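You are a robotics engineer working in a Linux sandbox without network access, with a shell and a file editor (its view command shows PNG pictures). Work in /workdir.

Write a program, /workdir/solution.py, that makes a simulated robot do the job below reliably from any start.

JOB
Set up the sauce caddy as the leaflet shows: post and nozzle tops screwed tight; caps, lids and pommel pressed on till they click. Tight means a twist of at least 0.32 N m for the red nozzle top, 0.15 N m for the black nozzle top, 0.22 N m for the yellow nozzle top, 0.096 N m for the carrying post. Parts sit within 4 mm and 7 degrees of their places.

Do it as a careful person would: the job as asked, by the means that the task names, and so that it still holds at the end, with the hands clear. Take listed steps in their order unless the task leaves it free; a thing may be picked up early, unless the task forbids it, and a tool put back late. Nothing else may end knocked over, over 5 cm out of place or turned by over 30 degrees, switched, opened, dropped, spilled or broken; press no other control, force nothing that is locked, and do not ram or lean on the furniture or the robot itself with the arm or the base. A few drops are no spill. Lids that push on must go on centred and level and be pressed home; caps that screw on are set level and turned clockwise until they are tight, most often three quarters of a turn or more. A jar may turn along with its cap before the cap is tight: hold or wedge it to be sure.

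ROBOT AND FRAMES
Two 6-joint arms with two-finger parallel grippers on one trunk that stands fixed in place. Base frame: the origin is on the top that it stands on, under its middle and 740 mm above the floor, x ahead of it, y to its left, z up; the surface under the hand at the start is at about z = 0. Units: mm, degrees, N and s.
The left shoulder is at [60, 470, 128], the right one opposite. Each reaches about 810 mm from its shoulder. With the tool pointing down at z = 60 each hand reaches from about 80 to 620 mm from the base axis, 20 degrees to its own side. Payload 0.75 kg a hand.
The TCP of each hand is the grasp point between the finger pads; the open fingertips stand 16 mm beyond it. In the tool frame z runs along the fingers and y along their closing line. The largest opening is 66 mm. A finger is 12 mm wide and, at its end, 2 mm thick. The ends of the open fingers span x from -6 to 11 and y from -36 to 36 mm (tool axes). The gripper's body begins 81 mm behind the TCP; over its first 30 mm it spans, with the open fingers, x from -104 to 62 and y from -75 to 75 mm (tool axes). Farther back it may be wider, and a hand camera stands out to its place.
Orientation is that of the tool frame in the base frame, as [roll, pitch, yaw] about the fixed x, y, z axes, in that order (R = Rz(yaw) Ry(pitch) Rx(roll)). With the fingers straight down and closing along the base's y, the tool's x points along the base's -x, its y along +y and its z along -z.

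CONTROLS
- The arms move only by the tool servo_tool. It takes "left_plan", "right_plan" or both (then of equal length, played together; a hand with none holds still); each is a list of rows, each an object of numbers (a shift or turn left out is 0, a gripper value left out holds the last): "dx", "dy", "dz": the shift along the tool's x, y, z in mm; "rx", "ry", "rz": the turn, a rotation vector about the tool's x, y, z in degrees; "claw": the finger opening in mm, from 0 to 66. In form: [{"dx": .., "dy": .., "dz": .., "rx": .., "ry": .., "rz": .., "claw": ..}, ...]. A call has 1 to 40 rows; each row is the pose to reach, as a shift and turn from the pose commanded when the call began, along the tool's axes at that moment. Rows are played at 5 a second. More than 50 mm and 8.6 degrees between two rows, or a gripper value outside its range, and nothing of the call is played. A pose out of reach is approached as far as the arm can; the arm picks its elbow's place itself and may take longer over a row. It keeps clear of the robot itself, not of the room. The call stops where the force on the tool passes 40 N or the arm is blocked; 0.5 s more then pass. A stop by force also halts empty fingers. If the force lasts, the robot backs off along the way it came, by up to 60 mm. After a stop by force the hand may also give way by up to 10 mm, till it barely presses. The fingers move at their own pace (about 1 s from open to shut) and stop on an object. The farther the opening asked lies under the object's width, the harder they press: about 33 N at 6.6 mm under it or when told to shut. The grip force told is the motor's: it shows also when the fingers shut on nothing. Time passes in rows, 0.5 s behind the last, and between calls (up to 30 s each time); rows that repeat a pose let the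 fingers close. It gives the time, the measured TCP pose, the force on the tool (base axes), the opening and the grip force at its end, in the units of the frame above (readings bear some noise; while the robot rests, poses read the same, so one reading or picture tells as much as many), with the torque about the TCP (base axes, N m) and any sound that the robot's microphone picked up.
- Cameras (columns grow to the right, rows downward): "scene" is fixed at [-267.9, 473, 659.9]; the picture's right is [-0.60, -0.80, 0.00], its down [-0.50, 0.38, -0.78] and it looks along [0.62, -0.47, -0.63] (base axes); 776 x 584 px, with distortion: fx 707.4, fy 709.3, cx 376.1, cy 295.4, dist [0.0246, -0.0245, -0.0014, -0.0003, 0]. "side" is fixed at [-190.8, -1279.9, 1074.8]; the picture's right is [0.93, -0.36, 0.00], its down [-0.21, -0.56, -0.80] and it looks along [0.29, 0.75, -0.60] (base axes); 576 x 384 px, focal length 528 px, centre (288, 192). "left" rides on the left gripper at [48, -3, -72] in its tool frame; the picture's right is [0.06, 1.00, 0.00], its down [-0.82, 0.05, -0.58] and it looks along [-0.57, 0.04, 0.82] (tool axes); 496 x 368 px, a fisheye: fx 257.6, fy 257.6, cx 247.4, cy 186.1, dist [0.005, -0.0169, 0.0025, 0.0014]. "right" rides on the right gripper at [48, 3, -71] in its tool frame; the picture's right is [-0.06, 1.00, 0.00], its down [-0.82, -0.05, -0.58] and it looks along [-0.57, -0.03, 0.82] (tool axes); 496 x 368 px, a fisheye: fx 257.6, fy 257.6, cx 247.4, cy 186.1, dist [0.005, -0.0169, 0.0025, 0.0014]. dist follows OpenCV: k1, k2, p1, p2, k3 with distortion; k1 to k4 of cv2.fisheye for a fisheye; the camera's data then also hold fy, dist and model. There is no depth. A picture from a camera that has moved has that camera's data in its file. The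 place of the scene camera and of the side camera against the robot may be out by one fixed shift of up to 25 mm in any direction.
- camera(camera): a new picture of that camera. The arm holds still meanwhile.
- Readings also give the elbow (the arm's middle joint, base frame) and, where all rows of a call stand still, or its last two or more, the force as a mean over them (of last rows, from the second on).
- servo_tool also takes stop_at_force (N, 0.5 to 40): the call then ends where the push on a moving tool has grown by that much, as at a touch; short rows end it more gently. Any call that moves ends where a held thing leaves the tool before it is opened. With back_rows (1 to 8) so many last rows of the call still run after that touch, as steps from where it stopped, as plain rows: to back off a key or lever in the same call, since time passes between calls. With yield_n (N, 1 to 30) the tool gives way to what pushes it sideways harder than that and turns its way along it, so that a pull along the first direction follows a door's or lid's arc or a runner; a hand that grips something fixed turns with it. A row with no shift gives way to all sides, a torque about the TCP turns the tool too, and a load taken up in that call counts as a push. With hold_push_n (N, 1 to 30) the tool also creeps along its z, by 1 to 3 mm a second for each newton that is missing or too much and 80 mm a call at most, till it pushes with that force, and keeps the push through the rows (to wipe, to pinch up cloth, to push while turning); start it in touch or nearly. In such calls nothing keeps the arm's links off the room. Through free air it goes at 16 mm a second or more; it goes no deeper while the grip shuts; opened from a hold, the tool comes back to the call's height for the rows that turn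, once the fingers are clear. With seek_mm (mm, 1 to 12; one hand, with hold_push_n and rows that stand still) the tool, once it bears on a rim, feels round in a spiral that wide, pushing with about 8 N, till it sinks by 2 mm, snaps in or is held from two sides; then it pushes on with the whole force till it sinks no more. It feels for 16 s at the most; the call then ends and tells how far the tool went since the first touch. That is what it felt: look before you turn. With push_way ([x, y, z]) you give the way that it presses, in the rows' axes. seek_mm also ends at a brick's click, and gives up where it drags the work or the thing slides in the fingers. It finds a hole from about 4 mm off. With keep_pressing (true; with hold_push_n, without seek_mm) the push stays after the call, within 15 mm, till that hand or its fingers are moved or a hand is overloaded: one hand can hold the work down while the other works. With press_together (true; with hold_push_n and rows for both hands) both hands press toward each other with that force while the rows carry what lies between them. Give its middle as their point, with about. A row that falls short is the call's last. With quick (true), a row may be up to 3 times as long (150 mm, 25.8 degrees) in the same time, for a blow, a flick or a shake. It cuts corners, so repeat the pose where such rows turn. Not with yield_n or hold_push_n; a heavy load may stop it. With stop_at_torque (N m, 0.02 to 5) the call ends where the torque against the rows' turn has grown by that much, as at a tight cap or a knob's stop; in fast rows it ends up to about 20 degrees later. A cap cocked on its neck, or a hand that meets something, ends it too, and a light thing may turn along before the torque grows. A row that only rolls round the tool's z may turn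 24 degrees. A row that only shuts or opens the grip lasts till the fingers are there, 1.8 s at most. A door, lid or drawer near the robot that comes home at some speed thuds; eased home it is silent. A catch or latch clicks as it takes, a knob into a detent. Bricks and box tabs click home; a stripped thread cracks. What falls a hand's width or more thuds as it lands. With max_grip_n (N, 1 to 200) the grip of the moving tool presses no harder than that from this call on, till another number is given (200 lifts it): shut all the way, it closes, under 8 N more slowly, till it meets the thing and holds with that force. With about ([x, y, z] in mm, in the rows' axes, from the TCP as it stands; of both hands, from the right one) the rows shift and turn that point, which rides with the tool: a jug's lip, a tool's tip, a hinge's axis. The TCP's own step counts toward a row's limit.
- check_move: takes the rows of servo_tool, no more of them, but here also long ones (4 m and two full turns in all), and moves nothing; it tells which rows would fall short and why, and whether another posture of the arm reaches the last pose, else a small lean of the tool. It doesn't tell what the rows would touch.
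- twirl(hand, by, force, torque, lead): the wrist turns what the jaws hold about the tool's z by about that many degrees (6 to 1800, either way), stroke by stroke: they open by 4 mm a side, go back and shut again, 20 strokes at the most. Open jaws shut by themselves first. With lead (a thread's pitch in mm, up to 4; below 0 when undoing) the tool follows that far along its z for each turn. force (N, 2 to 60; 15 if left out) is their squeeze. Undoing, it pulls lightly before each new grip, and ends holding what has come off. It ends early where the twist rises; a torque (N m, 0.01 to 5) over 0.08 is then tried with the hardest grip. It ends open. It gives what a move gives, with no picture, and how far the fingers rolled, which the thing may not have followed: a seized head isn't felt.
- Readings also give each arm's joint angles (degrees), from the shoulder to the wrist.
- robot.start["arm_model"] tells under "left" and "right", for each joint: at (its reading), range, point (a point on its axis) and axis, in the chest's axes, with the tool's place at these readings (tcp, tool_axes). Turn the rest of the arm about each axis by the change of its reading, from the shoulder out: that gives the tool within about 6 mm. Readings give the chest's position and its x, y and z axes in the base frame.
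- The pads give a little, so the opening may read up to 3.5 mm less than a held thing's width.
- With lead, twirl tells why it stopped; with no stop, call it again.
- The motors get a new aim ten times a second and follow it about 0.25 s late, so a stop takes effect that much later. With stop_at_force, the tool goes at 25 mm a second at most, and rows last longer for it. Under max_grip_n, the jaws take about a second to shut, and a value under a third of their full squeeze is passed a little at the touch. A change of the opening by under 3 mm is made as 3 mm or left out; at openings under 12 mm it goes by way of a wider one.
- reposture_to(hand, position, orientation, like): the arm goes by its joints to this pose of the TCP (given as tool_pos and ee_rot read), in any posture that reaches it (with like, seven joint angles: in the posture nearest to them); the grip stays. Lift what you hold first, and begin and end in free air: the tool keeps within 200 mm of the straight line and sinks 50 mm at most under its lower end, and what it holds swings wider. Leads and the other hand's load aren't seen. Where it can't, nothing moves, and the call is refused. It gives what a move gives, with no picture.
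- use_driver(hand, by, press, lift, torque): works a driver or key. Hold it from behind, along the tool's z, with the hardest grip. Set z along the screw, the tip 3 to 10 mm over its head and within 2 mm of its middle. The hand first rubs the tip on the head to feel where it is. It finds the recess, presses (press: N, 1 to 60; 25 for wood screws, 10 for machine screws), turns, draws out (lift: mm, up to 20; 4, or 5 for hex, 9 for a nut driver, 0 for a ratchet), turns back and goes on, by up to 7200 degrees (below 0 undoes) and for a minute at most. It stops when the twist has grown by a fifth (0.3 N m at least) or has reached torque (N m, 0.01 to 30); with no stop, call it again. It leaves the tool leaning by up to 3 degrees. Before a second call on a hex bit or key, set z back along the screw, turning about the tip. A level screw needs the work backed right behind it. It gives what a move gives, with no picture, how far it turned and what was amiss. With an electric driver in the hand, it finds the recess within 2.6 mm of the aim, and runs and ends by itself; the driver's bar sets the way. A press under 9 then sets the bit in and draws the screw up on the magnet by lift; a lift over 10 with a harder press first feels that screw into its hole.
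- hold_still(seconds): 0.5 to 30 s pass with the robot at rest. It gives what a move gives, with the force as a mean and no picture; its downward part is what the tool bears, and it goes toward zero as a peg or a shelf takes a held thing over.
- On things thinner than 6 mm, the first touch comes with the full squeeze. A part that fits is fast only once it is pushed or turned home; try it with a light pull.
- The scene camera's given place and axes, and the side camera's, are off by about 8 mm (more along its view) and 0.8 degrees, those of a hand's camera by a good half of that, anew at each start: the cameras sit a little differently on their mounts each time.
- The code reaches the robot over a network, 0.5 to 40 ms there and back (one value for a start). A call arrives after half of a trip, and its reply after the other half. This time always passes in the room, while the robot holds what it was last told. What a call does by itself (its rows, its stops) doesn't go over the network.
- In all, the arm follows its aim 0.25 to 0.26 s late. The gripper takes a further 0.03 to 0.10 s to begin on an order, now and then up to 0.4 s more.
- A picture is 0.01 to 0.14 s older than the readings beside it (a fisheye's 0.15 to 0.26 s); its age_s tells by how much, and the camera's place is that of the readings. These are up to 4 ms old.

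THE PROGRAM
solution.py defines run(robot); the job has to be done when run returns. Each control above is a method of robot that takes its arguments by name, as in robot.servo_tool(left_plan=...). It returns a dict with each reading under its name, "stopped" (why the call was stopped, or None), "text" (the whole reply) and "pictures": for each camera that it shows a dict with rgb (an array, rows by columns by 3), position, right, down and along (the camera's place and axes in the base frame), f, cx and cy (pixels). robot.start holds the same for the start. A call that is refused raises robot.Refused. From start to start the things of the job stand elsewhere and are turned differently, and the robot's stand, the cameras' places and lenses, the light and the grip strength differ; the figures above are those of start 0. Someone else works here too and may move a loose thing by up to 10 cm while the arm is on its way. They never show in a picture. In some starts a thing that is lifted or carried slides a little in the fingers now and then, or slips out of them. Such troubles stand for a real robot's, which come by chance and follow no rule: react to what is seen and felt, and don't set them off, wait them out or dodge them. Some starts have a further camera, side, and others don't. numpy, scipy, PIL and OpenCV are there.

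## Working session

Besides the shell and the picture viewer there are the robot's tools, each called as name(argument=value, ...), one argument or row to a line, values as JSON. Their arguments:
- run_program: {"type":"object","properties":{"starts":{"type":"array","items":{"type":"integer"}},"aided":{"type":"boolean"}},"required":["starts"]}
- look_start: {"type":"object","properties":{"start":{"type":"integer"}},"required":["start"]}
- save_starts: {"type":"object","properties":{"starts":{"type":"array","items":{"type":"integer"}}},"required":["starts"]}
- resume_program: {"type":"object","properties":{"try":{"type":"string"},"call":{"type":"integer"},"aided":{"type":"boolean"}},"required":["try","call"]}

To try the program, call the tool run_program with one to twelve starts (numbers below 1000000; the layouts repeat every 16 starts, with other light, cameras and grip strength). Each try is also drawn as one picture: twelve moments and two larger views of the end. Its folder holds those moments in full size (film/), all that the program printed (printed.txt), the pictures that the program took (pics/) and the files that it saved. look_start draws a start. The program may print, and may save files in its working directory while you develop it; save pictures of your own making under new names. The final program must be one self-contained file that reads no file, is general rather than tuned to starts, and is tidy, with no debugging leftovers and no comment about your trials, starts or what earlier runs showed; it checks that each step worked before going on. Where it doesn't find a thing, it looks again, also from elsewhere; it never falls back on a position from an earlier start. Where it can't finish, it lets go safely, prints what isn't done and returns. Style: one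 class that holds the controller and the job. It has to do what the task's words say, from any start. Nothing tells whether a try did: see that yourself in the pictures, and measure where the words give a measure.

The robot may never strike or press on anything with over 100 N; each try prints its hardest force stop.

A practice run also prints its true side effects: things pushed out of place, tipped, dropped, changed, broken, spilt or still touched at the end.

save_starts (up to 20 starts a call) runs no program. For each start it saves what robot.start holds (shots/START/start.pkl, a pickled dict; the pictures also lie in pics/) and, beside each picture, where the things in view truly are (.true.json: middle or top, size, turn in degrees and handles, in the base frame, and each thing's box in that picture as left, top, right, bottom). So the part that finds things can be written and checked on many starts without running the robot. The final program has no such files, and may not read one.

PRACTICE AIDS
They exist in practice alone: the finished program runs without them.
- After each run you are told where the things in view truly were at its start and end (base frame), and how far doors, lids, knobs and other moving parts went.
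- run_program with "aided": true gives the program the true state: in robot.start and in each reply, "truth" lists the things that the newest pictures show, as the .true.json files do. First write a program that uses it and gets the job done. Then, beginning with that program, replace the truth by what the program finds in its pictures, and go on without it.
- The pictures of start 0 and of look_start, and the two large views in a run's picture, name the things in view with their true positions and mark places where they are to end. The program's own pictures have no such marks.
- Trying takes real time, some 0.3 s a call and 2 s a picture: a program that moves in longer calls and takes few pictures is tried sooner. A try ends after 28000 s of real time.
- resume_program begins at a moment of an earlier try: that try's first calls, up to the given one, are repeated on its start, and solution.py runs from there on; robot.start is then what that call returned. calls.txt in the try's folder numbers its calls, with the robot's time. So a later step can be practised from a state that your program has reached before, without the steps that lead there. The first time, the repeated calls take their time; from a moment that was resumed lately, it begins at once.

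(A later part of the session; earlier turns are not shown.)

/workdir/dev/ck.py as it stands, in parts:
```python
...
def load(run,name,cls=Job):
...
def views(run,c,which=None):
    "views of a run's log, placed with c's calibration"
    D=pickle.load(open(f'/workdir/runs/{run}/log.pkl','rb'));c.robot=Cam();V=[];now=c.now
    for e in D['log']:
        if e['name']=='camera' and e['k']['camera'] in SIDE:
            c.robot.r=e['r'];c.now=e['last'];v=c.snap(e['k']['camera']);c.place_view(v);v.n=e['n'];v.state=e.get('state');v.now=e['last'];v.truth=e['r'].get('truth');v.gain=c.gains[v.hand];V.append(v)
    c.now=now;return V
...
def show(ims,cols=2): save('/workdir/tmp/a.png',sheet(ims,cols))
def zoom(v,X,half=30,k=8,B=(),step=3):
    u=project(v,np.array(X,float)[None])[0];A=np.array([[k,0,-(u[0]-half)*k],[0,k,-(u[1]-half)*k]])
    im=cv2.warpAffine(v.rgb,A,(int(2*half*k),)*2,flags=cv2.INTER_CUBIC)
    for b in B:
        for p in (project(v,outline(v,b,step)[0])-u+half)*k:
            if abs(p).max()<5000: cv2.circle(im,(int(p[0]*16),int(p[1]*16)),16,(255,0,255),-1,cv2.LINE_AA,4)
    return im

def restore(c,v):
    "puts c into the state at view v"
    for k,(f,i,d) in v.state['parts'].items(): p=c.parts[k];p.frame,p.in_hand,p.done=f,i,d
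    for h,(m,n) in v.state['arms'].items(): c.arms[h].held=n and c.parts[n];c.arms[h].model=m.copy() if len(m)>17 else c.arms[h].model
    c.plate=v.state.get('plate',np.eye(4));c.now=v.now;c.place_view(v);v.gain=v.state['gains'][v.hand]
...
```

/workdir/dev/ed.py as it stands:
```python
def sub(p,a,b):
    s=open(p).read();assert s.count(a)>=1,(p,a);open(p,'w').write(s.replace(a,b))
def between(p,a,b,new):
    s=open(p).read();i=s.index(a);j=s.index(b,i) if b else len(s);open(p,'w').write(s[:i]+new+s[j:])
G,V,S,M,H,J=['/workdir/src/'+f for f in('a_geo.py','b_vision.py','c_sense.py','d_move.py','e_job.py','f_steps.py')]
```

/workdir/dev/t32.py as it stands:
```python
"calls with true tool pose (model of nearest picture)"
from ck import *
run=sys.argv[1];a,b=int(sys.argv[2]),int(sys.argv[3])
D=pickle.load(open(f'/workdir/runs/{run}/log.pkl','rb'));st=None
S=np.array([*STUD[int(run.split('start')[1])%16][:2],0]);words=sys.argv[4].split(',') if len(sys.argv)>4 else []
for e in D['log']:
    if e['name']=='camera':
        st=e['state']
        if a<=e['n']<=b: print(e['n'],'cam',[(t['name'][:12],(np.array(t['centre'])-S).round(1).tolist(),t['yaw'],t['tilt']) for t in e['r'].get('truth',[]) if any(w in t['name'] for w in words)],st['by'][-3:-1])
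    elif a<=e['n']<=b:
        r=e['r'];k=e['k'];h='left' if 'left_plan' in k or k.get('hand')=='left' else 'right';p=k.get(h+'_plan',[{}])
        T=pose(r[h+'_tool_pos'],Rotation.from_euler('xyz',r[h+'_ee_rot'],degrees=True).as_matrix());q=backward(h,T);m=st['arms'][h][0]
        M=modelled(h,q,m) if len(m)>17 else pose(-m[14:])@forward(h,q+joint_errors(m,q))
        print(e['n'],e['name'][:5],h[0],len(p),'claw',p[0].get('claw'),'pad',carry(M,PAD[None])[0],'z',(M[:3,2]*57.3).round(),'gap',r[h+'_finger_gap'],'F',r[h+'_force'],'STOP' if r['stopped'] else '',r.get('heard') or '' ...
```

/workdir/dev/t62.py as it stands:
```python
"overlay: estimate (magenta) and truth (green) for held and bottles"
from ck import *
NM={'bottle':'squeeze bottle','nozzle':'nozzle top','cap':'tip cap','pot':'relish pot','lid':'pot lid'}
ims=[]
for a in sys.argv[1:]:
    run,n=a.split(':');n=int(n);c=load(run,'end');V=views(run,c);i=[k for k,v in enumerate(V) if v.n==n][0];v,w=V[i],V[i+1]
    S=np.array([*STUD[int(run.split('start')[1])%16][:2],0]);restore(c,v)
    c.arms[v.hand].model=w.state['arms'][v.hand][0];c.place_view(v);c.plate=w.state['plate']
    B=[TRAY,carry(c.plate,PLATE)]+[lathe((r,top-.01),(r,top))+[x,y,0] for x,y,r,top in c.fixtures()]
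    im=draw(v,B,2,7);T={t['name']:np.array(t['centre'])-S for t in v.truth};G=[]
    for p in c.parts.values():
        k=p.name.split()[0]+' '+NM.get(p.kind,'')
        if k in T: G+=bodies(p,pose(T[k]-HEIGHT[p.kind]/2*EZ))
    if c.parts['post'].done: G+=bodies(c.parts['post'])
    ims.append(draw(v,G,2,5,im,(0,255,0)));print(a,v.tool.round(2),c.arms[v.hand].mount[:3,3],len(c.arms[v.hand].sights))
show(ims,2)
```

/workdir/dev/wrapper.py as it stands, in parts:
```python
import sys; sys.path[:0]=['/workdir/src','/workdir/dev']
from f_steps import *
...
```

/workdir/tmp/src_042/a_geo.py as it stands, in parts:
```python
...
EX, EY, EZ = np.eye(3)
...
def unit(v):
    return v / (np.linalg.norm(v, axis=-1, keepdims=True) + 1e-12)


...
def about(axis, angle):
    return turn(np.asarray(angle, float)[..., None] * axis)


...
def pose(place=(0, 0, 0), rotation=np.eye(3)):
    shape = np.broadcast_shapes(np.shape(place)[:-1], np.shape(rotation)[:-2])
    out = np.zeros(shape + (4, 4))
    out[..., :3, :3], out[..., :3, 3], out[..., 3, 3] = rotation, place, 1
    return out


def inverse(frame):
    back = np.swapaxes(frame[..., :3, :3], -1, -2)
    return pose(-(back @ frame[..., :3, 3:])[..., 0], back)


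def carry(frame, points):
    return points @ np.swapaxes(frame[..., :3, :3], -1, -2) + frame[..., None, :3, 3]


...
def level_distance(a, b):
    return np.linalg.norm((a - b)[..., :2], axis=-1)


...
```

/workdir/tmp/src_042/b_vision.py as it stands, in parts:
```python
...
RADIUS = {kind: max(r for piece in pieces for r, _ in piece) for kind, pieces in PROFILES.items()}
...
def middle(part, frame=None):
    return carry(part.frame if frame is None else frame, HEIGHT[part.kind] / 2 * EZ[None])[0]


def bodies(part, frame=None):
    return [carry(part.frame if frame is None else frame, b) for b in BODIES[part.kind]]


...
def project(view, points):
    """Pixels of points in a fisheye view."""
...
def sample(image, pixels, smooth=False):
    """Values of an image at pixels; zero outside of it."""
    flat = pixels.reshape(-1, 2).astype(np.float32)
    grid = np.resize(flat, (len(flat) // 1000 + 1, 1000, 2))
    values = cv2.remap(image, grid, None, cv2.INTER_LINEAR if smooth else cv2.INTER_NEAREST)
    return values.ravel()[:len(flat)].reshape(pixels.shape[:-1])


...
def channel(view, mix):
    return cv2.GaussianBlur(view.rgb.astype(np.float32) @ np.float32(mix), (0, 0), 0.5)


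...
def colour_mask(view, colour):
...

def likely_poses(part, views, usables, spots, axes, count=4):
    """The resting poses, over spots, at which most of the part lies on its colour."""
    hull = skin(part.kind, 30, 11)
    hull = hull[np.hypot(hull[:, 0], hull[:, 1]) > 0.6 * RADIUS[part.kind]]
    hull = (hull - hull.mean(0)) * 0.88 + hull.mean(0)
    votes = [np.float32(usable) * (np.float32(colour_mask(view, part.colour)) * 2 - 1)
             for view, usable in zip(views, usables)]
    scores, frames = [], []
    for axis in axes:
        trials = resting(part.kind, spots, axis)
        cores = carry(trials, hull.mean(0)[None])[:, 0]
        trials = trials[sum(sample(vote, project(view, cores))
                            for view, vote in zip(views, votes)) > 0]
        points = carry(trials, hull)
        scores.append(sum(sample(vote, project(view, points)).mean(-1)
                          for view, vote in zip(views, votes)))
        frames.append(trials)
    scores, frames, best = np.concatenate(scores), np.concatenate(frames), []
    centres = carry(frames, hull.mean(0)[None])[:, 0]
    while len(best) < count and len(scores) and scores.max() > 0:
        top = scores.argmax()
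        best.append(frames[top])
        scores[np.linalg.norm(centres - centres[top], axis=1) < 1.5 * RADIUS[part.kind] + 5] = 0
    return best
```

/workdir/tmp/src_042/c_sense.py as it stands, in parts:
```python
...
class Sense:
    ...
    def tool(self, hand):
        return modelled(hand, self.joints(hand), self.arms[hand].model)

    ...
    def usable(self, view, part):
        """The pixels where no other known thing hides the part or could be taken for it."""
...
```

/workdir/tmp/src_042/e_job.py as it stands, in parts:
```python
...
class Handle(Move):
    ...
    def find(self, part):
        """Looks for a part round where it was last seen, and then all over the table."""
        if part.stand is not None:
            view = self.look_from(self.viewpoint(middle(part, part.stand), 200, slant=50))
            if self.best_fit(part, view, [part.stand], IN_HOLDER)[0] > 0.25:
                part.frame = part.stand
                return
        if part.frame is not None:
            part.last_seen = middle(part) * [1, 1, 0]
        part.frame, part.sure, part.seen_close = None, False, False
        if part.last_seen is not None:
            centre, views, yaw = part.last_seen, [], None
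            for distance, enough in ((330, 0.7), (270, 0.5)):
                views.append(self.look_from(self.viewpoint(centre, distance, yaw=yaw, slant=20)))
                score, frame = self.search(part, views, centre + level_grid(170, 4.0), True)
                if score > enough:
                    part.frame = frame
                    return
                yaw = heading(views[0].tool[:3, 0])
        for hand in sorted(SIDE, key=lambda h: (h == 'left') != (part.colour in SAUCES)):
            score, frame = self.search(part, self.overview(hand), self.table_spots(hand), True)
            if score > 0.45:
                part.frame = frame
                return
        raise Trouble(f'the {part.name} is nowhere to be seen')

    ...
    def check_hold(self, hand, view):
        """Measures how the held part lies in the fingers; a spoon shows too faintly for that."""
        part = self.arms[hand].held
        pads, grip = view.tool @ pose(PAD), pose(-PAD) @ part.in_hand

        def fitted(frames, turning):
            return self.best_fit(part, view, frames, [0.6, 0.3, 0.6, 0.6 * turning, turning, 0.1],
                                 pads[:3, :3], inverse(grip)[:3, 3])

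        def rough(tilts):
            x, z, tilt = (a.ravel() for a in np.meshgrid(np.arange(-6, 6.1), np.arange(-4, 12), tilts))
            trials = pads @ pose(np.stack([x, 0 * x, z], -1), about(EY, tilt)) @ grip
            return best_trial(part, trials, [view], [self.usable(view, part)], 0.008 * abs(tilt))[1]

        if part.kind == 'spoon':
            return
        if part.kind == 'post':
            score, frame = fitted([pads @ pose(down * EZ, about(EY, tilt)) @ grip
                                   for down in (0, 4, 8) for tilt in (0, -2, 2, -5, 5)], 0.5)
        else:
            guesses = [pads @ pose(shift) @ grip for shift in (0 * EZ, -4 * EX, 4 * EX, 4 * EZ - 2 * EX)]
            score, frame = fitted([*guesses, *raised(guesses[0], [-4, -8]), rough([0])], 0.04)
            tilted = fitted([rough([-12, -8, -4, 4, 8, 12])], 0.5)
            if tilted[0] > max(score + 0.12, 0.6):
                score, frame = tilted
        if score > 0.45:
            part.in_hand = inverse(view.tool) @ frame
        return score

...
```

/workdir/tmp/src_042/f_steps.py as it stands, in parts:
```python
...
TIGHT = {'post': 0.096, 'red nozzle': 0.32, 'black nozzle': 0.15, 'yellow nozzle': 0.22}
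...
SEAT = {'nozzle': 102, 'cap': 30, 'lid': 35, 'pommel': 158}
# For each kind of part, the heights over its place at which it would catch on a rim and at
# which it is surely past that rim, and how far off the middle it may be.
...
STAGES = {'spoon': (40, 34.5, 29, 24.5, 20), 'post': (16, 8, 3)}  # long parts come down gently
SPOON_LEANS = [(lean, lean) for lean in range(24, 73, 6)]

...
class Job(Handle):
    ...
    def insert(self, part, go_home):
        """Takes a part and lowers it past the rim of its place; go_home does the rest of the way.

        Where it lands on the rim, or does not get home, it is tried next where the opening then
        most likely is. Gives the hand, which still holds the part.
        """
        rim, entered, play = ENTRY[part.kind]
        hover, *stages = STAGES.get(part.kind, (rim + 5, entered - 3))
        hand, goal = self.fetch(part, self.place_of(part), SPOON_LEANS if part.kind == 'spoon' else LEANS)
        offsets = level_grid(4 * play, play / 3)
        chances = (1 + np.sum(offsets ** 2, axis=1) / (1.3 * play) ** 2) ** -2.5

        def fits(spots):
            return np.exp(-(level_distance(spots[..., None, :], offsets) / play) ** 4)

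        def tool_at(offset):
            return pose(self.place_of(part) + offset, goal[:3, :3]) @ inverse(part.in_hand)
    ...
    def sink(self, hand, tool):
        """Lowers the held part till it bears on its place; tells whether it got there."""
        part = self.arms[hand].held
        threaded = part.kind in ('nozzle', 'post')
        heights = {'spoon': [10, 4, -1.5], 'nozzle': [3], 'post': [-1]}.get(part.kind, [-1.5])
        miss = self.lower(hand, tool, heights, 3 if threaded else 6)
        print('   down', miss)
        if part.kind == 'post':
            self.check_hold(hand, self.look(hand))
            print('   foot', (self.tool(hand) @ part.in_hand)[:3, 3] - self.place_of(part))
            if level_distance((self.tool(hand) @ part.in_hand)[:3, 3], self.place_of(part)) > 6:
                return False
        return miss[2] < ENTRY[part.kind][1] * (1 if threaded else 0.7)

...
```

```bash
cd /workdir/dev; cat > /workdir/tmp/e2.py <<'EOF'
import sys;sys.path[:0]=['/workdir/dev']
from ed import *
sub(V,'def likely_poses(','''def collar_match(view, frames):
    """For poses of the post, how well both edges of the light collar at its foot show."""
    toward = unit((inverse(frames[0]) @ view.camera)[:3, 3] * [1, 1, 0])
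    arc, light = RADIUS['post'] * about(EZ, np.arange(-40, 41, 10.0)) @ toward, channel(view, np.ones(3) / 3)
    beyond, low, high, shaft = (sample(light, project(view, carry(frames, arc + z * EZ)), True).mean(1)
                                for z in (-4, 4, 16, 24))
    upper, lower = high - shaft, abs(beyond - low)
    return upper / (abs(upper) + 10) + 0.6 * lower / (lower + 10)


def likely_poses(''')
sub(H,'''for tilt in (0, -2, 2, -5, 5)], 0.5)
''','''for tilt in (0, -2, 2, -5, 5)], 0.5)
            swings = np.arange(-6, 6.1, 0.2)
            frames = pads @ pose(rotation=about(EY, swings)) @ inverse(pads) @ frame
            frame = frames[(collar_match(view, frames) - 0.03 * abs(swings)).argmax()]
''')
sub(H,"if score > 0.45:\n            part.in_hand","if score > (0.35 if part.kind == 'post' else 0.45):\n            part.in_hand")
between(J,"# For each kind of part, the heights over","SPOON_LEANS",'''# For each kind of part: the heights over its place by which it is let down, the height at which it
# is surely past the rim of that place, and how far off the middle it may be.
ENTRY = {'post': ((16, 8, 3), 8, 2.5), 'bottle': ((33, 20), 23, 2.0), 'nozzle': ((17, 5.5), 8.5, 1.2),
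         'cap': ((19, 6), 9, 1.2), 'pot': ((19, 6), 9, 1.5), 'lid': ((14, 3), 6, 1.0),
         'spoon': ((40, 34.5, 29, 24.5, 20), 23, 1.5), 'pommel': ((18, 5), 8, 1.2)}
''')
sub(J,'''        rim, entered, play = ENTRY[part.kind]
        hover, *stages = STAGES.get(part.kind, (rim + 5, entered - 3))
''','''        (hover, *stages), entered, play = ENTRY[part.kind]
''')
sub(J,'''        threaded = part.kind in ('nozzle', 'post')
''','')
sub(J,"3 if threaded else 6","3 if part.name in TIGHT else 6")
sub(J,"(1 if threaded else 0.7)","(1 if part.kind == 'nozzle' else 0.7)")
EOF
python /workdir/tmp/e2.py; cd ..; sed -n 1,50p runs/043_start39/out.txt | cut -c1-150; sed -n 22,62p runs/043_start40/out.txt | cut -c1-150
```

```text
MARK survey call 28 t=46.9
   post <[150. -55.   9.] z[ 0.   0.  57.3]>
   yellow bottle <[-149.5  253.8   -0.3] z[ 0.   0.  57.3]>
   black bottle <[198.3 447.7  -0.1] z[ 0.  -0.  57.3]>
   red bottle <[ 64.1 343.    9.1] z[-0.  -0.  57.3]>
   yellow nozzle <[137.5 332.    9. ] z[-0.  -0.  57.3]>
   black nozzle <[-44.8 426.7   0. ] z[ 0.   0.  57.3]>
   red nozzle <[103.4 225.7   8.8] z[-0.   0.  57.3]>
   yellow cap <[177.  379.3   9. ] z[-0.   0.  57.3]>
   black cap <[ 64.  294.8   8.9] z[ 0.   0.  57.3]>
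   red cap <[-112.   157.3    0. ] z[ 0.   0.  57.3]>
   green pot <[ 130.5 -219.2    9. ] z[-0.   0.  57.3]>
   orange pot <[ -63.1 -198.5    8.9] z[ 0.   0.  57.3]>
   blue pot <[  40.1 -219.6    9. ] z[ 0.  -0.  57.3]>
   green lid <[-262.7 -298.2   -0.1] z[-0.   0.  57.3]>
   orange lid <[   6.2 -312.     9. ] z[ 0.  -0.  57.3]>
   blue lid <[ 131.5 -320.2    8.9] z[ 0.  -0.  57.3]>
   first spoon <[150.  15.   9.] z[ 0.   0.  57.3]>
   second spoon <[150.  65.   9.] z[ 0.   0.  57.3]>
   third spoon <[150. 115.   9.] z[ 0.   0.  57.3]>
   pommel <[ 160.4 -157.4    8.9] z[-0.  -0.  57.3]>
  refit yellow cap -> False 0.93 <[173.2 372.   15.7] z[27.3 50.4  0. ]> [30]
  !refit yellow cap Trouble('the yellow cap is not where it was') [32]
!inspect yellow cap Trouble('the yellow cap is not where it was') [32]
yellow cap: the yellow cap is not where it was
>recover yellow cap [32] t=59.9
MARK trouble32 call 32 t=59.9
  find yellow cap -> None <[178.7 380.1   9. ] z[ 0.  -0.  57.3]> [34]
recover yellow cap -> None  [34]
  refit yellow cap -> False 0.92 <[181.9 388.1  15.9] z[-27.2 -50.4  -0. ]> [36]
  !refit yellow cap Trouble('the yellow cap is not where it was') [38]
!inspect yellow cap Trouble('the yellow cap is not where it was') [38]
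yellow cap: the yellow cap is not where it was
>recover yellow cap [38] t=67.2
MARK trouble38 call 38 t=67.2
  find yellow cap -> None <[177.5 380.9   9. ] z[ 0.  -0.  57.3]> [40]
recover yellow cap -> None  [40]
  refit yellow cap -> False 0.87 <[180.8 389.2  15.8] z[-27.  -50.6   0. ]> [42]
  !refit yellow cap Trouble('the yellow cap is not where it was') [44]
!inspect yellow cap Trouble('the yellow cap is not where it was') [44]
yellow cap: the yellow cap is not where it was
  refit black cap -> False 0.90 <[ 56.  288.5  15.8] z[47.  32.7  0. ]> [47]
  refit black cap -> True 0.89 <[ 56.9 289.4  15.9] z[47.4 32.2  0. ]> [50]
inspect black cap -> None <[ 56.9 289.4  15.9] z[47.4 32.2  0. ]> [50]
righting black cap -> {cost=51.79 hand=left grip=<[-9.3 -9.8  5.5] z[34.5 39.4 23.3]> gap=23 goal=<[-125.2 -109.6    7. ] z[-49.6 -28.6   0. ]>}  [50]
  refit red cap -> False 0.91 <[-112.3  158.1   17.6] z[ -0.    0.  -57.3]> [52]
inspect red cap -> None <[-112.3  158.1   17.6] z[ -0.    0.  -57.3]> [52]
righting red cap -> {cost=88.41 hand=left grip=<[-5.1 -6.1  1.3] z[22.  26.5 45.8]> gap=23 goal=<[-42.5 224.7  18.8] z[ -0.  -56.4 -10. ]>}  [52]
>mount post [52] t=106.5
  >take post {cost=3.08 hand=right grip=<[  0.4  -0.4 118.5] z[  0.    0.  -57.3]> gap=40.00 goal=<[-0.  0. 18.] z[ 0.   0.  57.3]>} [52] t=106.5
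  refit yellow cap -> False 0.93 <[ 34.9 359.7  15.8] z[52.9 22.   0. ]> [30]
  refit yellow cap -> True 0.94 <[ 34.6 360.2  15.9] z[52.8 22.3  0. ]> [32]
  refit yellow cap -> True 0.93 <[ 33.1 361.5  15.7] z[52.6 22.8  0. ]> [34]
inspect yellow cap -> None <[ 33.1 361.5  15.7] z[52.6 22.8  0. ]> [34]
righting yellow cap -> {cost=33.39 hand=left grip=<[-13.3  -1.4  11. ] z[57.3 -1.4 -0. ]> gap=36.00 goal=<[-213.1  265.5    7. ] z[ 49.6 -28.6   0. ]>
>take yellow cap {cost=33.39 hand=left grip=<[-13.3  -1.4  11. ] z[57.3 -1.4 -0. ]> gap=36.00 goal=<[-213.1  265.5    7. ] z[ 49.6 -28.6   0. ]>} [34]
  !refit yellow cap Trouble('the yellow cap is not where it was') [36]
!take yellow cap Trouble('the yellow cap is not where it was') [36]
yellow cap: the yellow cap is not where it was
>recover yellow cap [36] t=70.0
MARK trouble36 call 36 t=70.0
  find yellow cap -> None <[112.7 288.   16. ] z[29.9 48.9 -0. ]> [38]
recover yellow cap -> None  [38]
  refit yellow cap -> False 0.95 <[120.5 303.6  15.9] z[-27.1 -50.5   0. ]> [40]
inspect yellow cap -> None <[120.5 303.6  15.9] z[-27.1 -50.5   0. ]> [40]
righting yellow cap -> {cost=21.59 hand=left grip=<[-8.9 -0.  17.7] z[ 45.8   0.  -34.5]> gap=36.00 goal=<[-190.2  232.4    1. ] z[-2.6 -9.6 56.4]>}  
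>take yellow cap {cost=21.59 hand=left grip=<[-8.9 -0.  17.7] z[ 45.8   0.  -34.5]> gap=36.00 goal=<[-190.2  232.4    1. ] z[-2.6 -9.6 56.4]>} [40] t=
  refit yellow cap -> True 0.90 <[121.6 303.1  15.9] z[-27.7 -50.1   0. ]> [42]
  refit yellow cap -> True 0.90 <[121.9 303.8  15.6] z[-27.  -50.6  -0. ]> [45]
take yellow cap -> True  [48]
  check_hold left -> 0.96 <[ 8.  0. 17.] z[-45.7   0.  -34.6]> [50]
  refit yellow cap -> True 0.93 <[-188.2  233.3   -0.3] z[ 0.  -0.  57.3]> [54]
set_down left -> None  [54]
inspect yellow cap -> None <[-188.2  233.3   -0.3] z[ 0.  -0.  57.3]> [54]
  !refit black cap Trouble('the black cap is not where it was') [57]
!inspect black cap Trouble('the black cap is not where it was') [57]
black cap: the black cap is not where it was
>recover black cap [57] t=115.4
MARK trouble57 call 57 t=115.4
  find black cap -> None <[41.5 67.8 22. ] z[56.9  6.7 -0. ]> [61]
recover black cap -> None  [61]
  !refit black cap Trouble('the black cap is not where it was') [64]
!inspect black cap Trouble('the black cap is not where it was') [64]
black cap: the black cap is not where it was
>recover black cap [64] t=132.5
MARK trouble64 call 64 t=132.5
  find black cap -> None <[154.6 167.2   9. ] z[ 0.  -0.  57.3]> [70]
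recover black cap -> None  [70]
  refit black cap -> False 0.89 <[161.5 177.4  15.8] z[-39.8 -41.2   0. ]> [72]
  refit black cap -> True 0.86 <[161.  178.7  15.7] z[-38.9 -42.1  -0. ]> [74]
  refit black cap -> True 0.87 <[161.9 177.1  15.9] z[-39.8 -41.2  -0. ]> [76]
```

```bash
cd /workdir/dev; export OMP_NUM_THREADS=1 OPENBLAS_NUM_THREADS=1; grep -nE "cap" ../runs/043_start34/out.txt | sed -n 4,40p | cut -c1-120 | grep -E "black"; grep -nE "yellow cap" ../runs/043_start43/out.txt | head -12| cut -c1-120;  grep -nE "yellow cap" ../runs/043_start39/out.txt | sed -n 19,40p| cut -c1-120; python t62.py 043_start39:30 043_start39:32 043_start40:57 043_start40:61 043_start40:64 043_start40:70
```

```text
51:  refit black cap -> False 0.95 <[ 64.  283.9  15.8] z[-37.7  43.2   0. ]> [81]
52:  !refit black cap Trouble('the black cap is not where it was') [83]
53:!inspect black cap Trouble('the black cap is not where it was') [83]
54:black cap: the black cap is not where it was
55:>recover black cap [83] t=152.5
57:  find black cap -> None <[ 56.5 292.1   9. ] z[ 0.  -0.  57.3]> [85]
58:recover black cap -> None  [85]
59:  refit black cap -> False 0.95 <[ 64.2 284.   15.9] z[-38.1  42.8   0. ]> [87]
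60:  !refit black cap Trouble('the black cap is not where it was') [89]
61:!inspect black cap Trouble('the black cap is not where it was') [89]
62:black cap: the black cap is not where it was
63:>recover black cap [89] t=169.1
65:  find black cap -> None <[ 63.9 283.8  15.8] z[-36.9  43.8  -0. ]> [94]
66:recover black cap -> None  [94]
67:  refit black cap -> True 0.77 <[ 64.4 283.1  15.9] z[-38.1  42.8  -0. ]> [96]
68:  refit black cap -> True 0.85 <[ 63.7 283.7  15.7] z[-37.5  43.3  -0. ]> [98]
69:  refit black cap -> True 0.83 <[ 64.3 283.2  15.9] z[-36.6  44.1  -0. ]> [100]
70:inspect black cap -> None <[ 64.3 283.2  15.9] z[-36.6  44.1  -0. ]> [100]
71:righting black cap -> {cost=42.04 hand=left grip=<[-9.  -0.   4.4] z[46.4  0.  33.7]> gap=36.00 goal=<[-56.6 216.3  1
9:   yellow cap <[ 55.1 203.8   9. ] z[ 0.   0.  57.3]>
22:  refit yellow cap -> False 0.95 <[ 47.5 202.1  15.8] z[55.  16.1  0. ]> [30]
23:  refit yellow cap -> True 0.95 <[ 46.5 201.6  15.9] z[55.1 15.7  0. ]> [33]
24:inspect yellow cap -> None <[ 46.5 201.6  15.9] z[55.1 15.7  0. ]> [33]
25:righting yellow cap -> {cost=10.04 hand=left grip=<[-11.5  -3.4  17.8] z[ 40.2  11.8 -39.1]> gap=36.00 goal=<[-166.6 
26:>take yellow cap {cost=10.04 hand=left grip=<[-11.5  -3.4  17.8] z[ 40.2  11.8 -39.1]> gap=36.00 goal=<[-166.6   92.2
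27:  refit yellow cap -> True 0.95 <[ 46.5 201.6  15.9] z[54.8 16.7  0. ]> [35]
28:  refit yellow cap -> True 0.94 <[ 45.4 201.3  15.1] z[54.8 16.6  0. ]> [37]
29:take yellow cap -> True  [40]
31:  !refit yellow cap Trouble('the yellow cap is not where it was') [46]
32:!set_down left Trouble('the yellow cap is not where it was') [46]
33:yellow cap: the yellow cap is not where it was
41:yellow cap: the yellow cap is not where it was
64:  refit yellow cap -> False 0.93 <[173.1 370.7  15.7] z[25.4 51.4 -0. ]> [128]
65:inspect yellow cap -> None <[173.1 370.7  15.7] z[25.4 51.4 -0. ]> [128]
66:righting yellow cap -> {cost=49.88 hand=left grip=<[ 5.8 10.9  9.3] z[-26.4 -49.5  11.9]> gap=36.00 goal=<[-51.5 216.
83:inspect yellow cap -> None <[173.1 370.7  15.7] z[25.4 51.4 -0. ]> [144]
84:righting yellow cap -> {cost=52.96 hand=left grip=<[ 5.8 10.9  9.3] z[-26.4 -49.5  11.9]> gap=36.00 goal=<[-124.8  25
117:inspect yellow cap -> None <[173.1 370.7  15.7] z[25.4 51.4 -0. ]> [188]
118:righting yellow cap -> {cost=35.11 hand=left grip=<[ 7.  13.2 19.1] z[-18.  -33.8 -42.6]> gap=36.00 goal=<[-51.5 252
182:>mount yellow cap [390] t=692.2
183:  inspect yellow cap -> None <[173.1 370.7  15.7] z[25.4 51.4 -0. ]> [390]
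184:  righting yellow cap -> {cost=34.57 hand=left grip=<[ 7.  13.2 19.1] z[-18.  -33.8 -42.6]> gap=36.00 goal=<[-53.2 3
185:  >take yellow cap {cost=34.57 hand=left grip=<[ 7.  13.2 19.1] z[-18.  -33.8 -42.6]> gap=36.00 goal=<[-53.2 313.8  
186:    refit yellow cap -> True 0.94 <[173.7 372.8  15.9] z[27.  50.5  0. ]> [392]
187:    refit yellow cap -> True 0.87 <[174.3 372.6  15.9] z[26.5 50.8  0. ]> [395]
188:  take yellow cap -> True  [398]
190:    refit yellow cap -> True 0.94 <[-53.1 314.4  15.9] z[-27.  -50.5   0. ]> [405]
192:  inspect yellow cap -> None <[-53.1 314.4  15.9] z[-27.  -50.5   0. ]> [405]
193:  righting yellow cap -> {cost=10.53 hand=left grip=<[-8.9 -0.  17.7] z[ 45.8   0.  -34.5]> gap=36.00 goal=<[-11.8 3
194:  >take yellow cap {cost=10.53 hand=left grip=<[-8.9 -0.  17.7] z[ 45.8   0.  -34.5]> gap=36.00 goal=<[-11.8 337.2  
195:    refit yellow cap -> True 0.83 <[-53.1 314.6  15.9] z[-27.5 -50.2  -0. ]> [407]
196:    refit yellow cap -> True 0.81 <[-51.5 315.8  15.8] z[-27.9 -50.1  -0. ]> [409]
197:  take yellow cap -> True  [412]
043_start39:30 [[ -0.5  -0.9   0.  179.6]
 [ -0.9   0.5  -0.  379.5]
 [  0.   -0.   -1.   64.4]
 [  0.    0.    0.    1. ]] [ 50.5   0.8 -75.8] 72
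043_start39:32 [[  0.2   1.   -0.2 188.3]
 [  0.8  -0.3  -0.6 427.6]
 [ -0.6  -0.   -0.8  90.4]
 [  0.    0.    0.    1. ]] [ 50.5   0.8 -75.8] 72
043_start40:57 [[ -0.9  -0.5   0.   32.8]
 [ -0.5   0.9   0.  -61.1]
 [ -0.   -0.   -1.   74.4]
 [  0.    0.    0.    1. ]] [ 47.2   0.3 -74.1] 72
043_start40:61 [[  0.3   1.    0.   45.4]
 [  1.   -0.3   0.  -16.8]
 [  0.    0.   -1.  179.9]
 [  0.    0.    0.    1. ]] [ 47.2   0.3 -74.1] 72
043_start40:64 [[-1.   0.   0.2  3.2]
 [ 0.   1.  -0.  73.2]
 [-0.2  0.  -1.  44.7]
 [ 0.   0.   0.   1. ]] [ 43.7  -5.1 -72.7] 54
043_start40:70 [[ -0.    1.    0.   59.4]
 [  1.    0.   -0.2 124.6]
 [ -0.2  -0.   -1.  184.9]
 [  0.    0.    0.    1. ]] [ 43.7  -5.1 -72.7] 54
```

View /workdir/tmp/a.png

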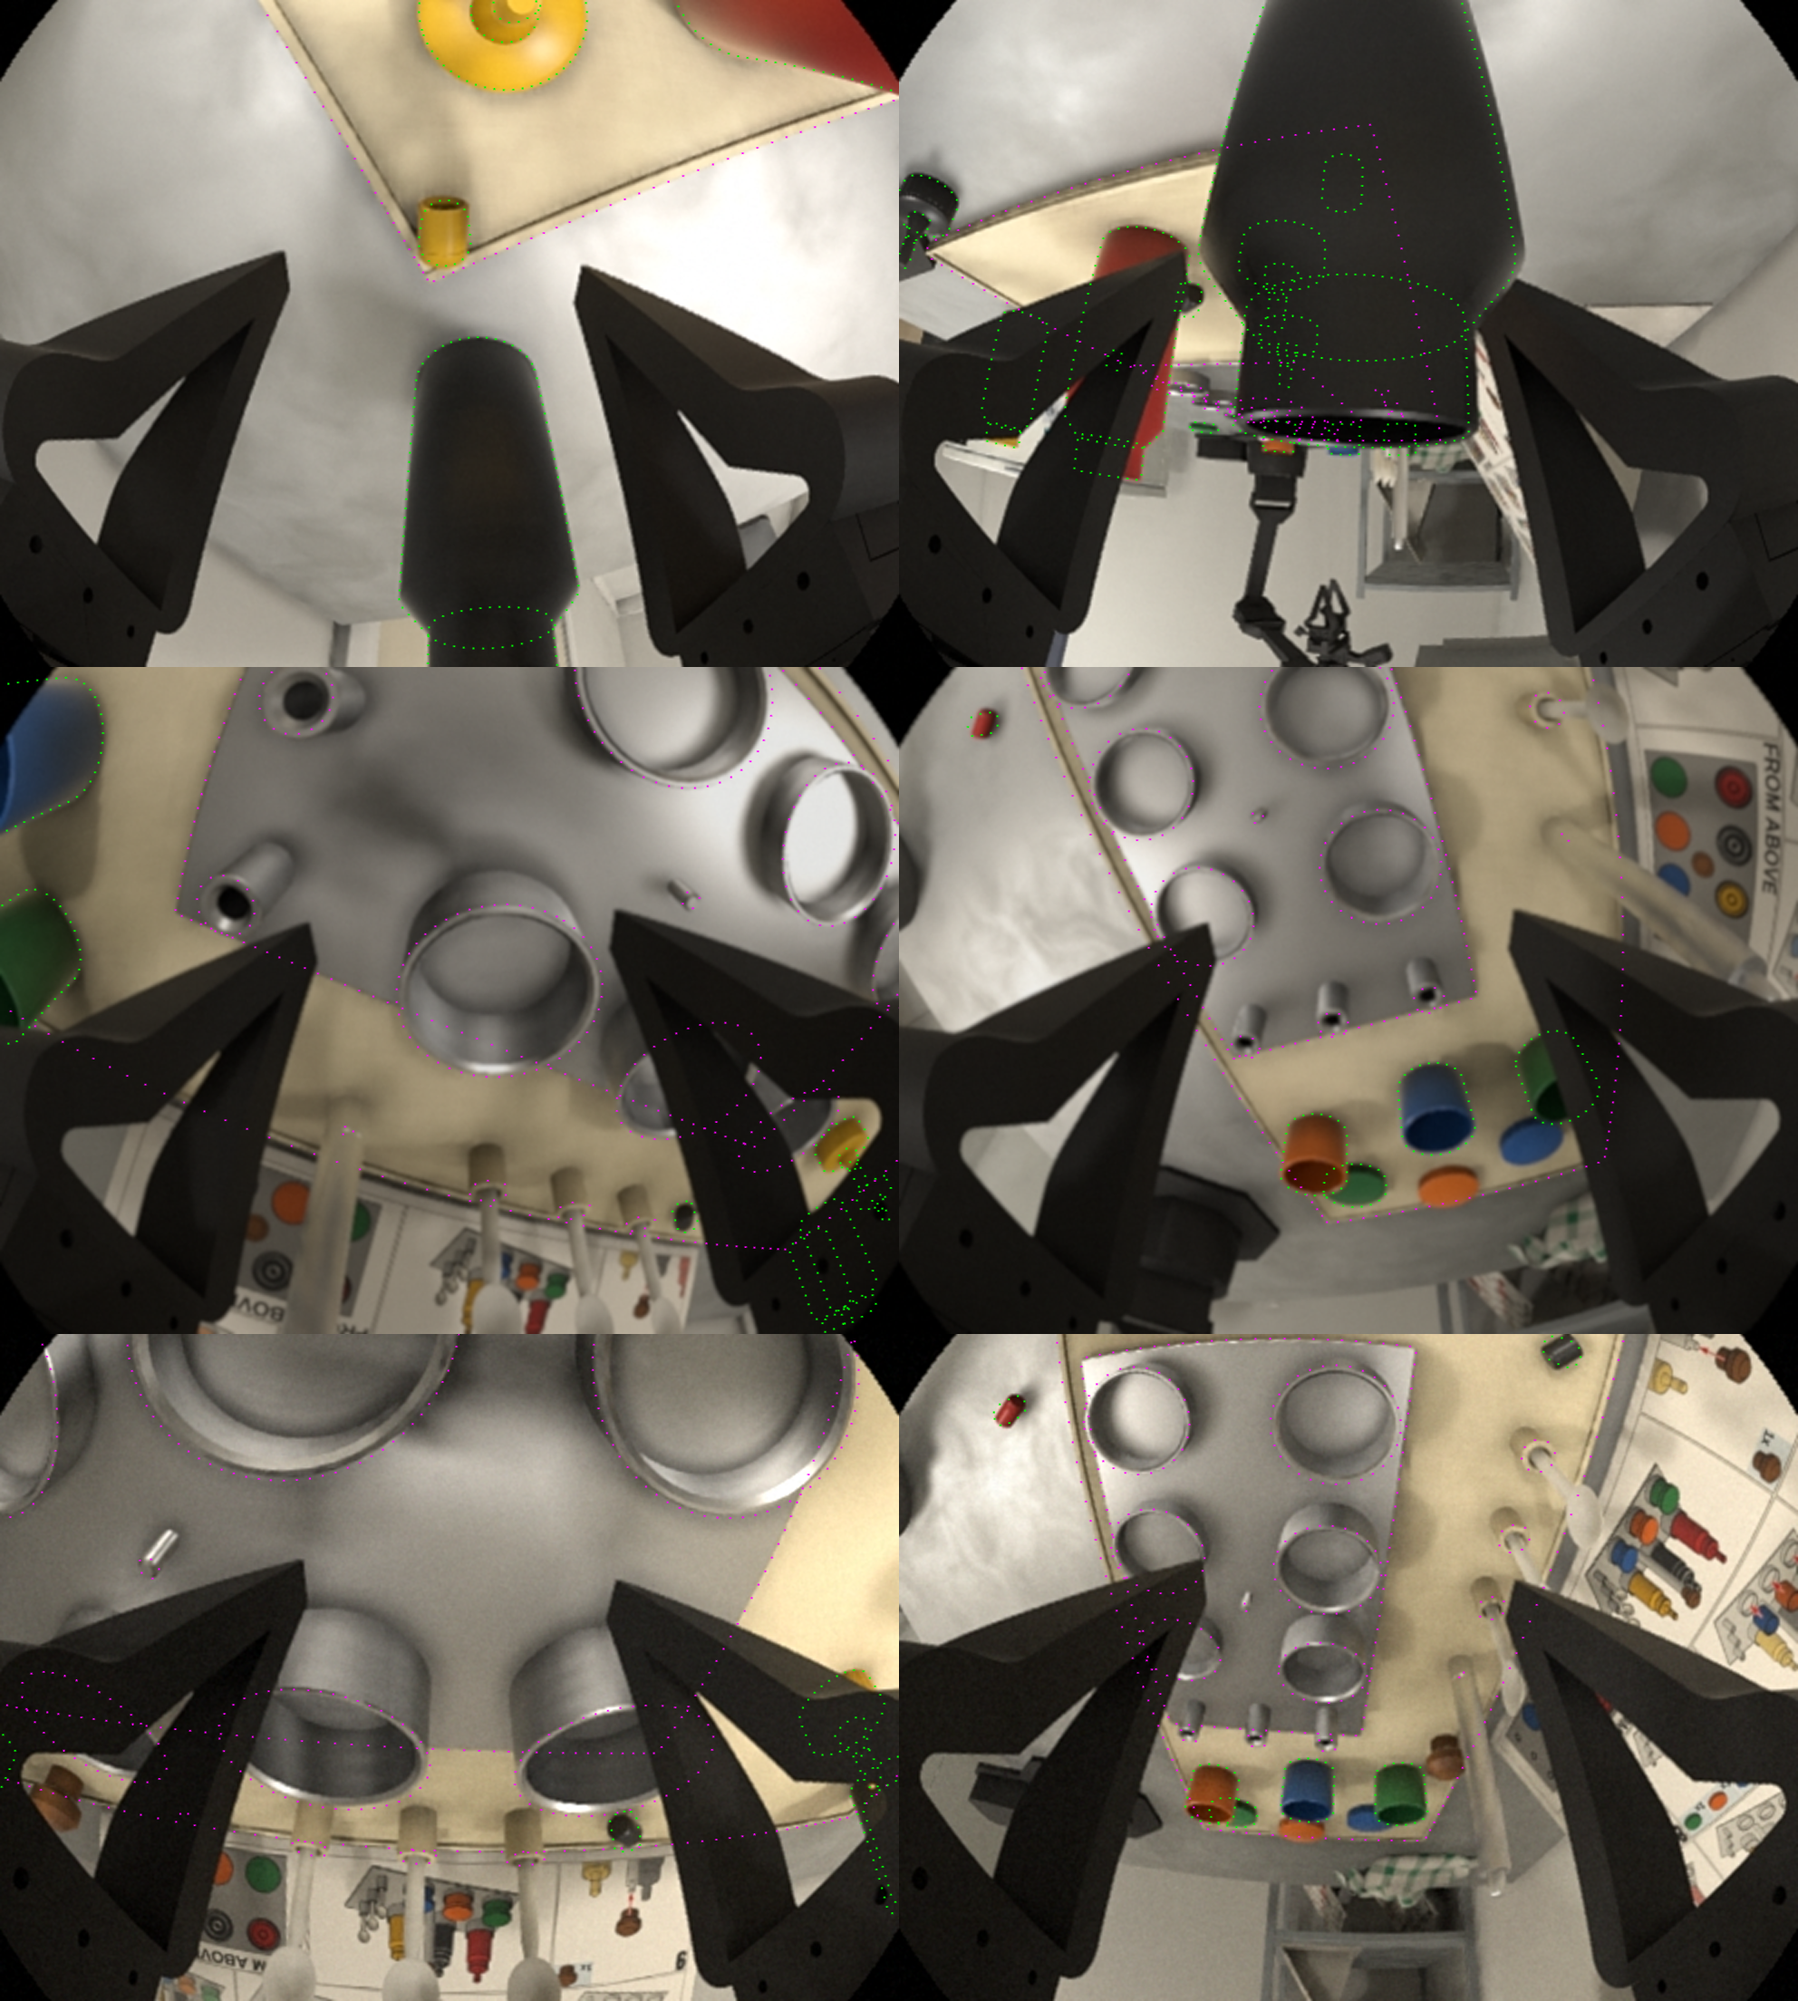

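```bash
cd /workdir/dev; export OMP_NUM_THREADS=1 OPENBLAS_NUM_THREADS=1; sed -n 25,50p ../runs/043_start43/out.txt | cut -c1-170; python t32.py 043_start43 40 50 "yellow tip" | cut -c1-200; cat > t75.py <<'EOF'
"survey scores and errors for black parts"
from ck import *
for run in sys.argv[1:]:
    c=load(run,'survey');D=pickle.load(open(f'/workdir/runs/{run}/log.pkl','rb'));S=np.array([*STUD[int(run.split('start')[1])%16][:2],0])
    T={t['name']:np.array(t['centre'])-S for e in D['log'][:29] if e['name']=='camera' for t in e['r'].get('truth',[])}
    bad=[]
    for n,p in c.parts.items():
        k=[k for k in T if k.split()[0]==p.colour and {'bottle':'bottle','nozzle':'nozzle','cap':'cap','pot':'relish pot','lid':'lid'}.get(p.kind,'zz') in k]
        if p.frame is None: bad.append(n+' none')
        elif k and level_distance(T[k[0]],middle(p))>5: bad.append(f'{n} {middle(p)} true {T[k[0]]}')
    print(run,bad)
EOF
python t75.py $(ls ../runs | grep -E '^0(39|42|43)')
```

```text
righting yellow cap -> {cost=10.04 hand=left grip=<[-11.5  -3.4  17.8] z[ 40.2  11.8 -39.1]> gap=36.00 goal=<[-166.6   92.2    1. ] z[ 7.  -7.  56.4]>}  [33]
>take yellow cap {cost=10.04 hand=left grip=<[-11.5  -3.4  17.8] z[ 40.2  11.8 -39.1]> gap=36.00 goal=<[-166.6   92.2    1. ] z[ 7.  -7.  56.4]>} [33] t=59.8
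  refit yellow cap -> True 0.95 <[ 46.5 201.6  15.9] z[54.8 16.7  0. ]> [35]
  refit yellow cap -> True 0.94 <[ 45.4 201.3  15.1] z[54.8 16.6  0. ]> [37]
take yellow cap -> True  [40]
  check_hold left -> 0.76 <[-9.4  0.3 31.4] z[ 41.9   0.  -39.1]> [42]
  !refit yellow cap Trouble('the yellow cap is not where it was') [46]
!set_down left Trouble('the yellow cap is not where it was') [46]
yellow cap: the yellow cap is not where it was
>recover yellow cap [46] t=77.0
MARK trouble46 call 46 t=77.0
  find yellow cap -> None <[-191.6   89.8    0. ] z[-0.  -0.  57.3]> [50]
recover yellow cap -> None  [50]
  refit yellow cap -> False 0.94 <[-196.4   96.2    6.8] z[ 37.4 -43.4   0. ]> [52]
  refit yellow cap -> False 0.90 <[-184.4   82.6    6.7] z[-38.2  42.7  -0. ]> [55]
inspect yellow cap -> None <[-184.4   82.6    6.7] z[-38.2  42.7  -0. ]> [55]
righting yellow cap -> {cost=13.84 hand=left grip=<[-5.8  6.7 17.7] z[ 29.9 -34.7 -34.5]> gap=36.00 goal=<[-164.7   92.3    1. ] z[-5.  -8.6 56.4]>}  [55]
>take yellow cap {cost=13.84 hand=left grip=<[-5.8  6.7 17.7] z[ 29.9 -34.7 -34.5]> gap=36.00 goal=<[-164.7   92.3    1. ] z[-5.  -8.6 56.4]>} [55] t=98.6
  refit yellow cap -> True 0.87 <[-185.1   82.4    6.9] z[-38.7  42.3  -0. ]> [59]
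  refit yellow cap -> True 0.96 <[-184.9   81.9    7. ] z[-39.1  41.9  -0. ]> [62]
take yellow cap -> True  [64]
  check_hold left -> 0.68 <[ 7.1  0.  18.9] z[-45.7  -0.  -34.6]> [66]
  refit yellow cap -> True 0.95 <[-165.9   91.7    0.3] z[ 0.   0.  57.3]> [70]
set_down left -> None  [70]
inspect yellow cap -> None <[-165.9   91.7    0.3] z[ 0.   0.  57.3]> [70]
  refit black cap -> False 0.91 <[154.6 343.   15.9] z[ 21.2 -53.2   0. ]> [72]
40 servo l 4 claw None pad [ 54.1 204.1  47. ] z [-38. -11. -42.] gap 13.3 F [-0.3, 1.0, -6.5]  
41 servo l 25 claw None pad [-169.9   94.6   34.3] z [ 24. -25. -46.] gap 13.3 F [-1.6, -1.5, 4.0]  
42 cam [('yellow tip c', [-167.0, 93.0, 36.0], 134.0, 10)] ['set_down', 'look']
43 servo l 2 claw None pad [-169.4   92.4   22.8] z [ 24. -24. -46.] gap 13.3 F [-2.1, -2.5, 4.6]  
44 servo l 4 claw 36.0 pad [-169.7   93.4   21.5] z [ 24. -24. -46.] gap 36.4 F [1.6, 2.4, 0.3]  
45 servo l 5 claw None pad [-184.5  108.7   51.9] z [ 24. -24. -46.] gap 36.4 F [-1.1, -10.6, -4.7]  
46 cam [('yellow tip c', [-191.0, 89.0, 7.0], 43.0, 90)] ['set_down', 'look']
47 servo l 20 claw 66.0 pad [-116.6  133.   232.1] z [  0.   0. -57.] gap 66.0 F [-0.9, 1.1, -7.0]  
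48 cam [('yellow tip c', [-191.0, 89.0, 7.0], 43.0, 90)] ['look_from', 'look']
49 servo l 31 claw 66.0 pad [-201.    59.5  174.7] z [ -0.  -0. -57.] gap 66.0 F [0.2, 10.8, -3.9]  
50 cam [('yellow tip c', [-191.0, 89.0, 7.0], 43.0, 90)] ['look_from', 'look']
039_start17 []
039_start18 []
039_start19 []
039_start20 []
039_start21 []
039_start24 ['black cap [40.7 13.  22. ] true [155. 170.  16.]']
039_start26 []
039_start27 ['black bottle [190.  423.7  57. ] true [194. 433.  57.]']
039_start29 []
039_start30 []
039_start31 []
039_start32 []
042_start46 []
042_start48 []
043_start33 []
043_start34 []
043_start35 []
043_start36 []
043_start37 []
043_start38 []
043_start39 []
043_start40 ['black cap [ 34.3 -60.2  23.9] true [155. 170.  16.]']
043_start41 []
043_start42 []
043_start43 []
043_start44 []
```

```bash
cd /workdir/dev; export OMP_NUM_THREADS=1 OPENBLAS_NUM_THREADS=1; cat > t76.py <<'EOF'
from ck import *
ims=[]
for a in sys.argv[1:]:
    run,n=a.split(':');n=int(n);c=load(run,'end');v=[v for v in views(run,c) if v.n==n][0];restore(c,v)
    p=c.arms[v.hand].held;old=p.in_hand;s=c.check_hold(v.hand,v);print(old[:3,3],p.in_hand[:3,3],s)
    X=carry(v.tool,PAD[None])[0];us=c.usable(v,p)
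    ims+=[zoom(v,X,50,5,bodies(p,v.tool@old),1.5),zoom(v,X,50,5,bodies(p,v.tool@p.in_hand),1.5)]
    w=SimpleNamespace(**{**vars(v),'rgb':np.dstack([us*120,colour_mask(v,p.colour)*255,us*120])});ims.append(zoom(w,X,50,5))
show(ims,3)
EOF
python t76.py 043_start43:42 043_start43:66; cat t61.py | head -40
```

```text
[-4.4 -0.  20.2] [-9.4  0.3 31.3] 0.7611810833471264
[ 6.8  0.  18.9] [ 7.1  0.  18.9] 0.6822861421351469
"at each size_up look of nozzle/cap/lid: error of held estimate and of carrier estimate vs truth; plate error"
from ck import *
NM={'bottle':'squeeze bottle','nozzle':'nozzle top','cap':'tip cap','pot':'relish pot','lid':'pot lid'}
kinds=sys.argv[1].split(',')
for run in sys.argv[2:]:
    D=pickle.load(open(f'/workdir/runs/{run}/log.pkl','rb'));S=np.array([*STUD[int(run.split('start')[1])%16][:2],0])
    C=[e for e in D['log'] if e['name']=='camera'];c=load(run,'end');txt=open(f'/workdir/runs/{run}/out.txt').read()
    import re
    for m in re.finditer(r'check_hold (\w+) -> ([\d.]+) .*\[(\d+)\]\n  sight ([a-z ]+) -> ([\d.-]+) <\[([^\]]*)\]',txt):
        n=int(m.group(3));i=[k for k,e in enumerate(C) if e['n']==n][0];e=C[i];h=m.group(1);name=e['state']['arms'][h][1]
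        if name.split()[-1] not in kinds: continue
        T={t['name']:np.array(t['centre'])-S for t in e['r']['truth']}
        tn=lambda s:s.split()[0]+' '+NM[s.split()[1]]
        if tn(name) not in T or tn(m.group(4)) not in T: continue
        inh=np.array(re.search(r'check_hold \w+ -> [\d.]+ <\[([^\]]*)\] z\[([^\]]*)\]> \[%d\]'%n,txt).groups(),object)
        p,z=[np.array(s.split(),float) for s in inh]
        sh=e['r']['pictures'][h];cam=pose(sh['position'],Rotation.from_matrix(np.array([sh['right'],sh['down'],sh['along']]).T).as_matrix());q=backward(h,cam@inverse(c.arms[h].told_mount));r=e['last'];mv=(cam@inverse(c.arms[h].told_mount))[:3,3]-r[h+'_tool_pos']
        M=modelled(h,q,C[min(i+1,len(C)-1)]['state']['arms'][h][0])
        est=carry(M,(p+z/57.3*HEIGHT[name.split()[-1]]/2)[None])[0];car=np.array(m.group(6).split(),float)
        a,b=(est-T[tn(name)])[:2],(car-T[tn(m.group(4))])[:2]
        print(run[-2:],n,h[0],name,'held err',a,'carrier err',b,m.group(5),'aim err',b-a,'j3 %.0f'%q[2],'moved',mv,'age',sh.get('age_s'))
```

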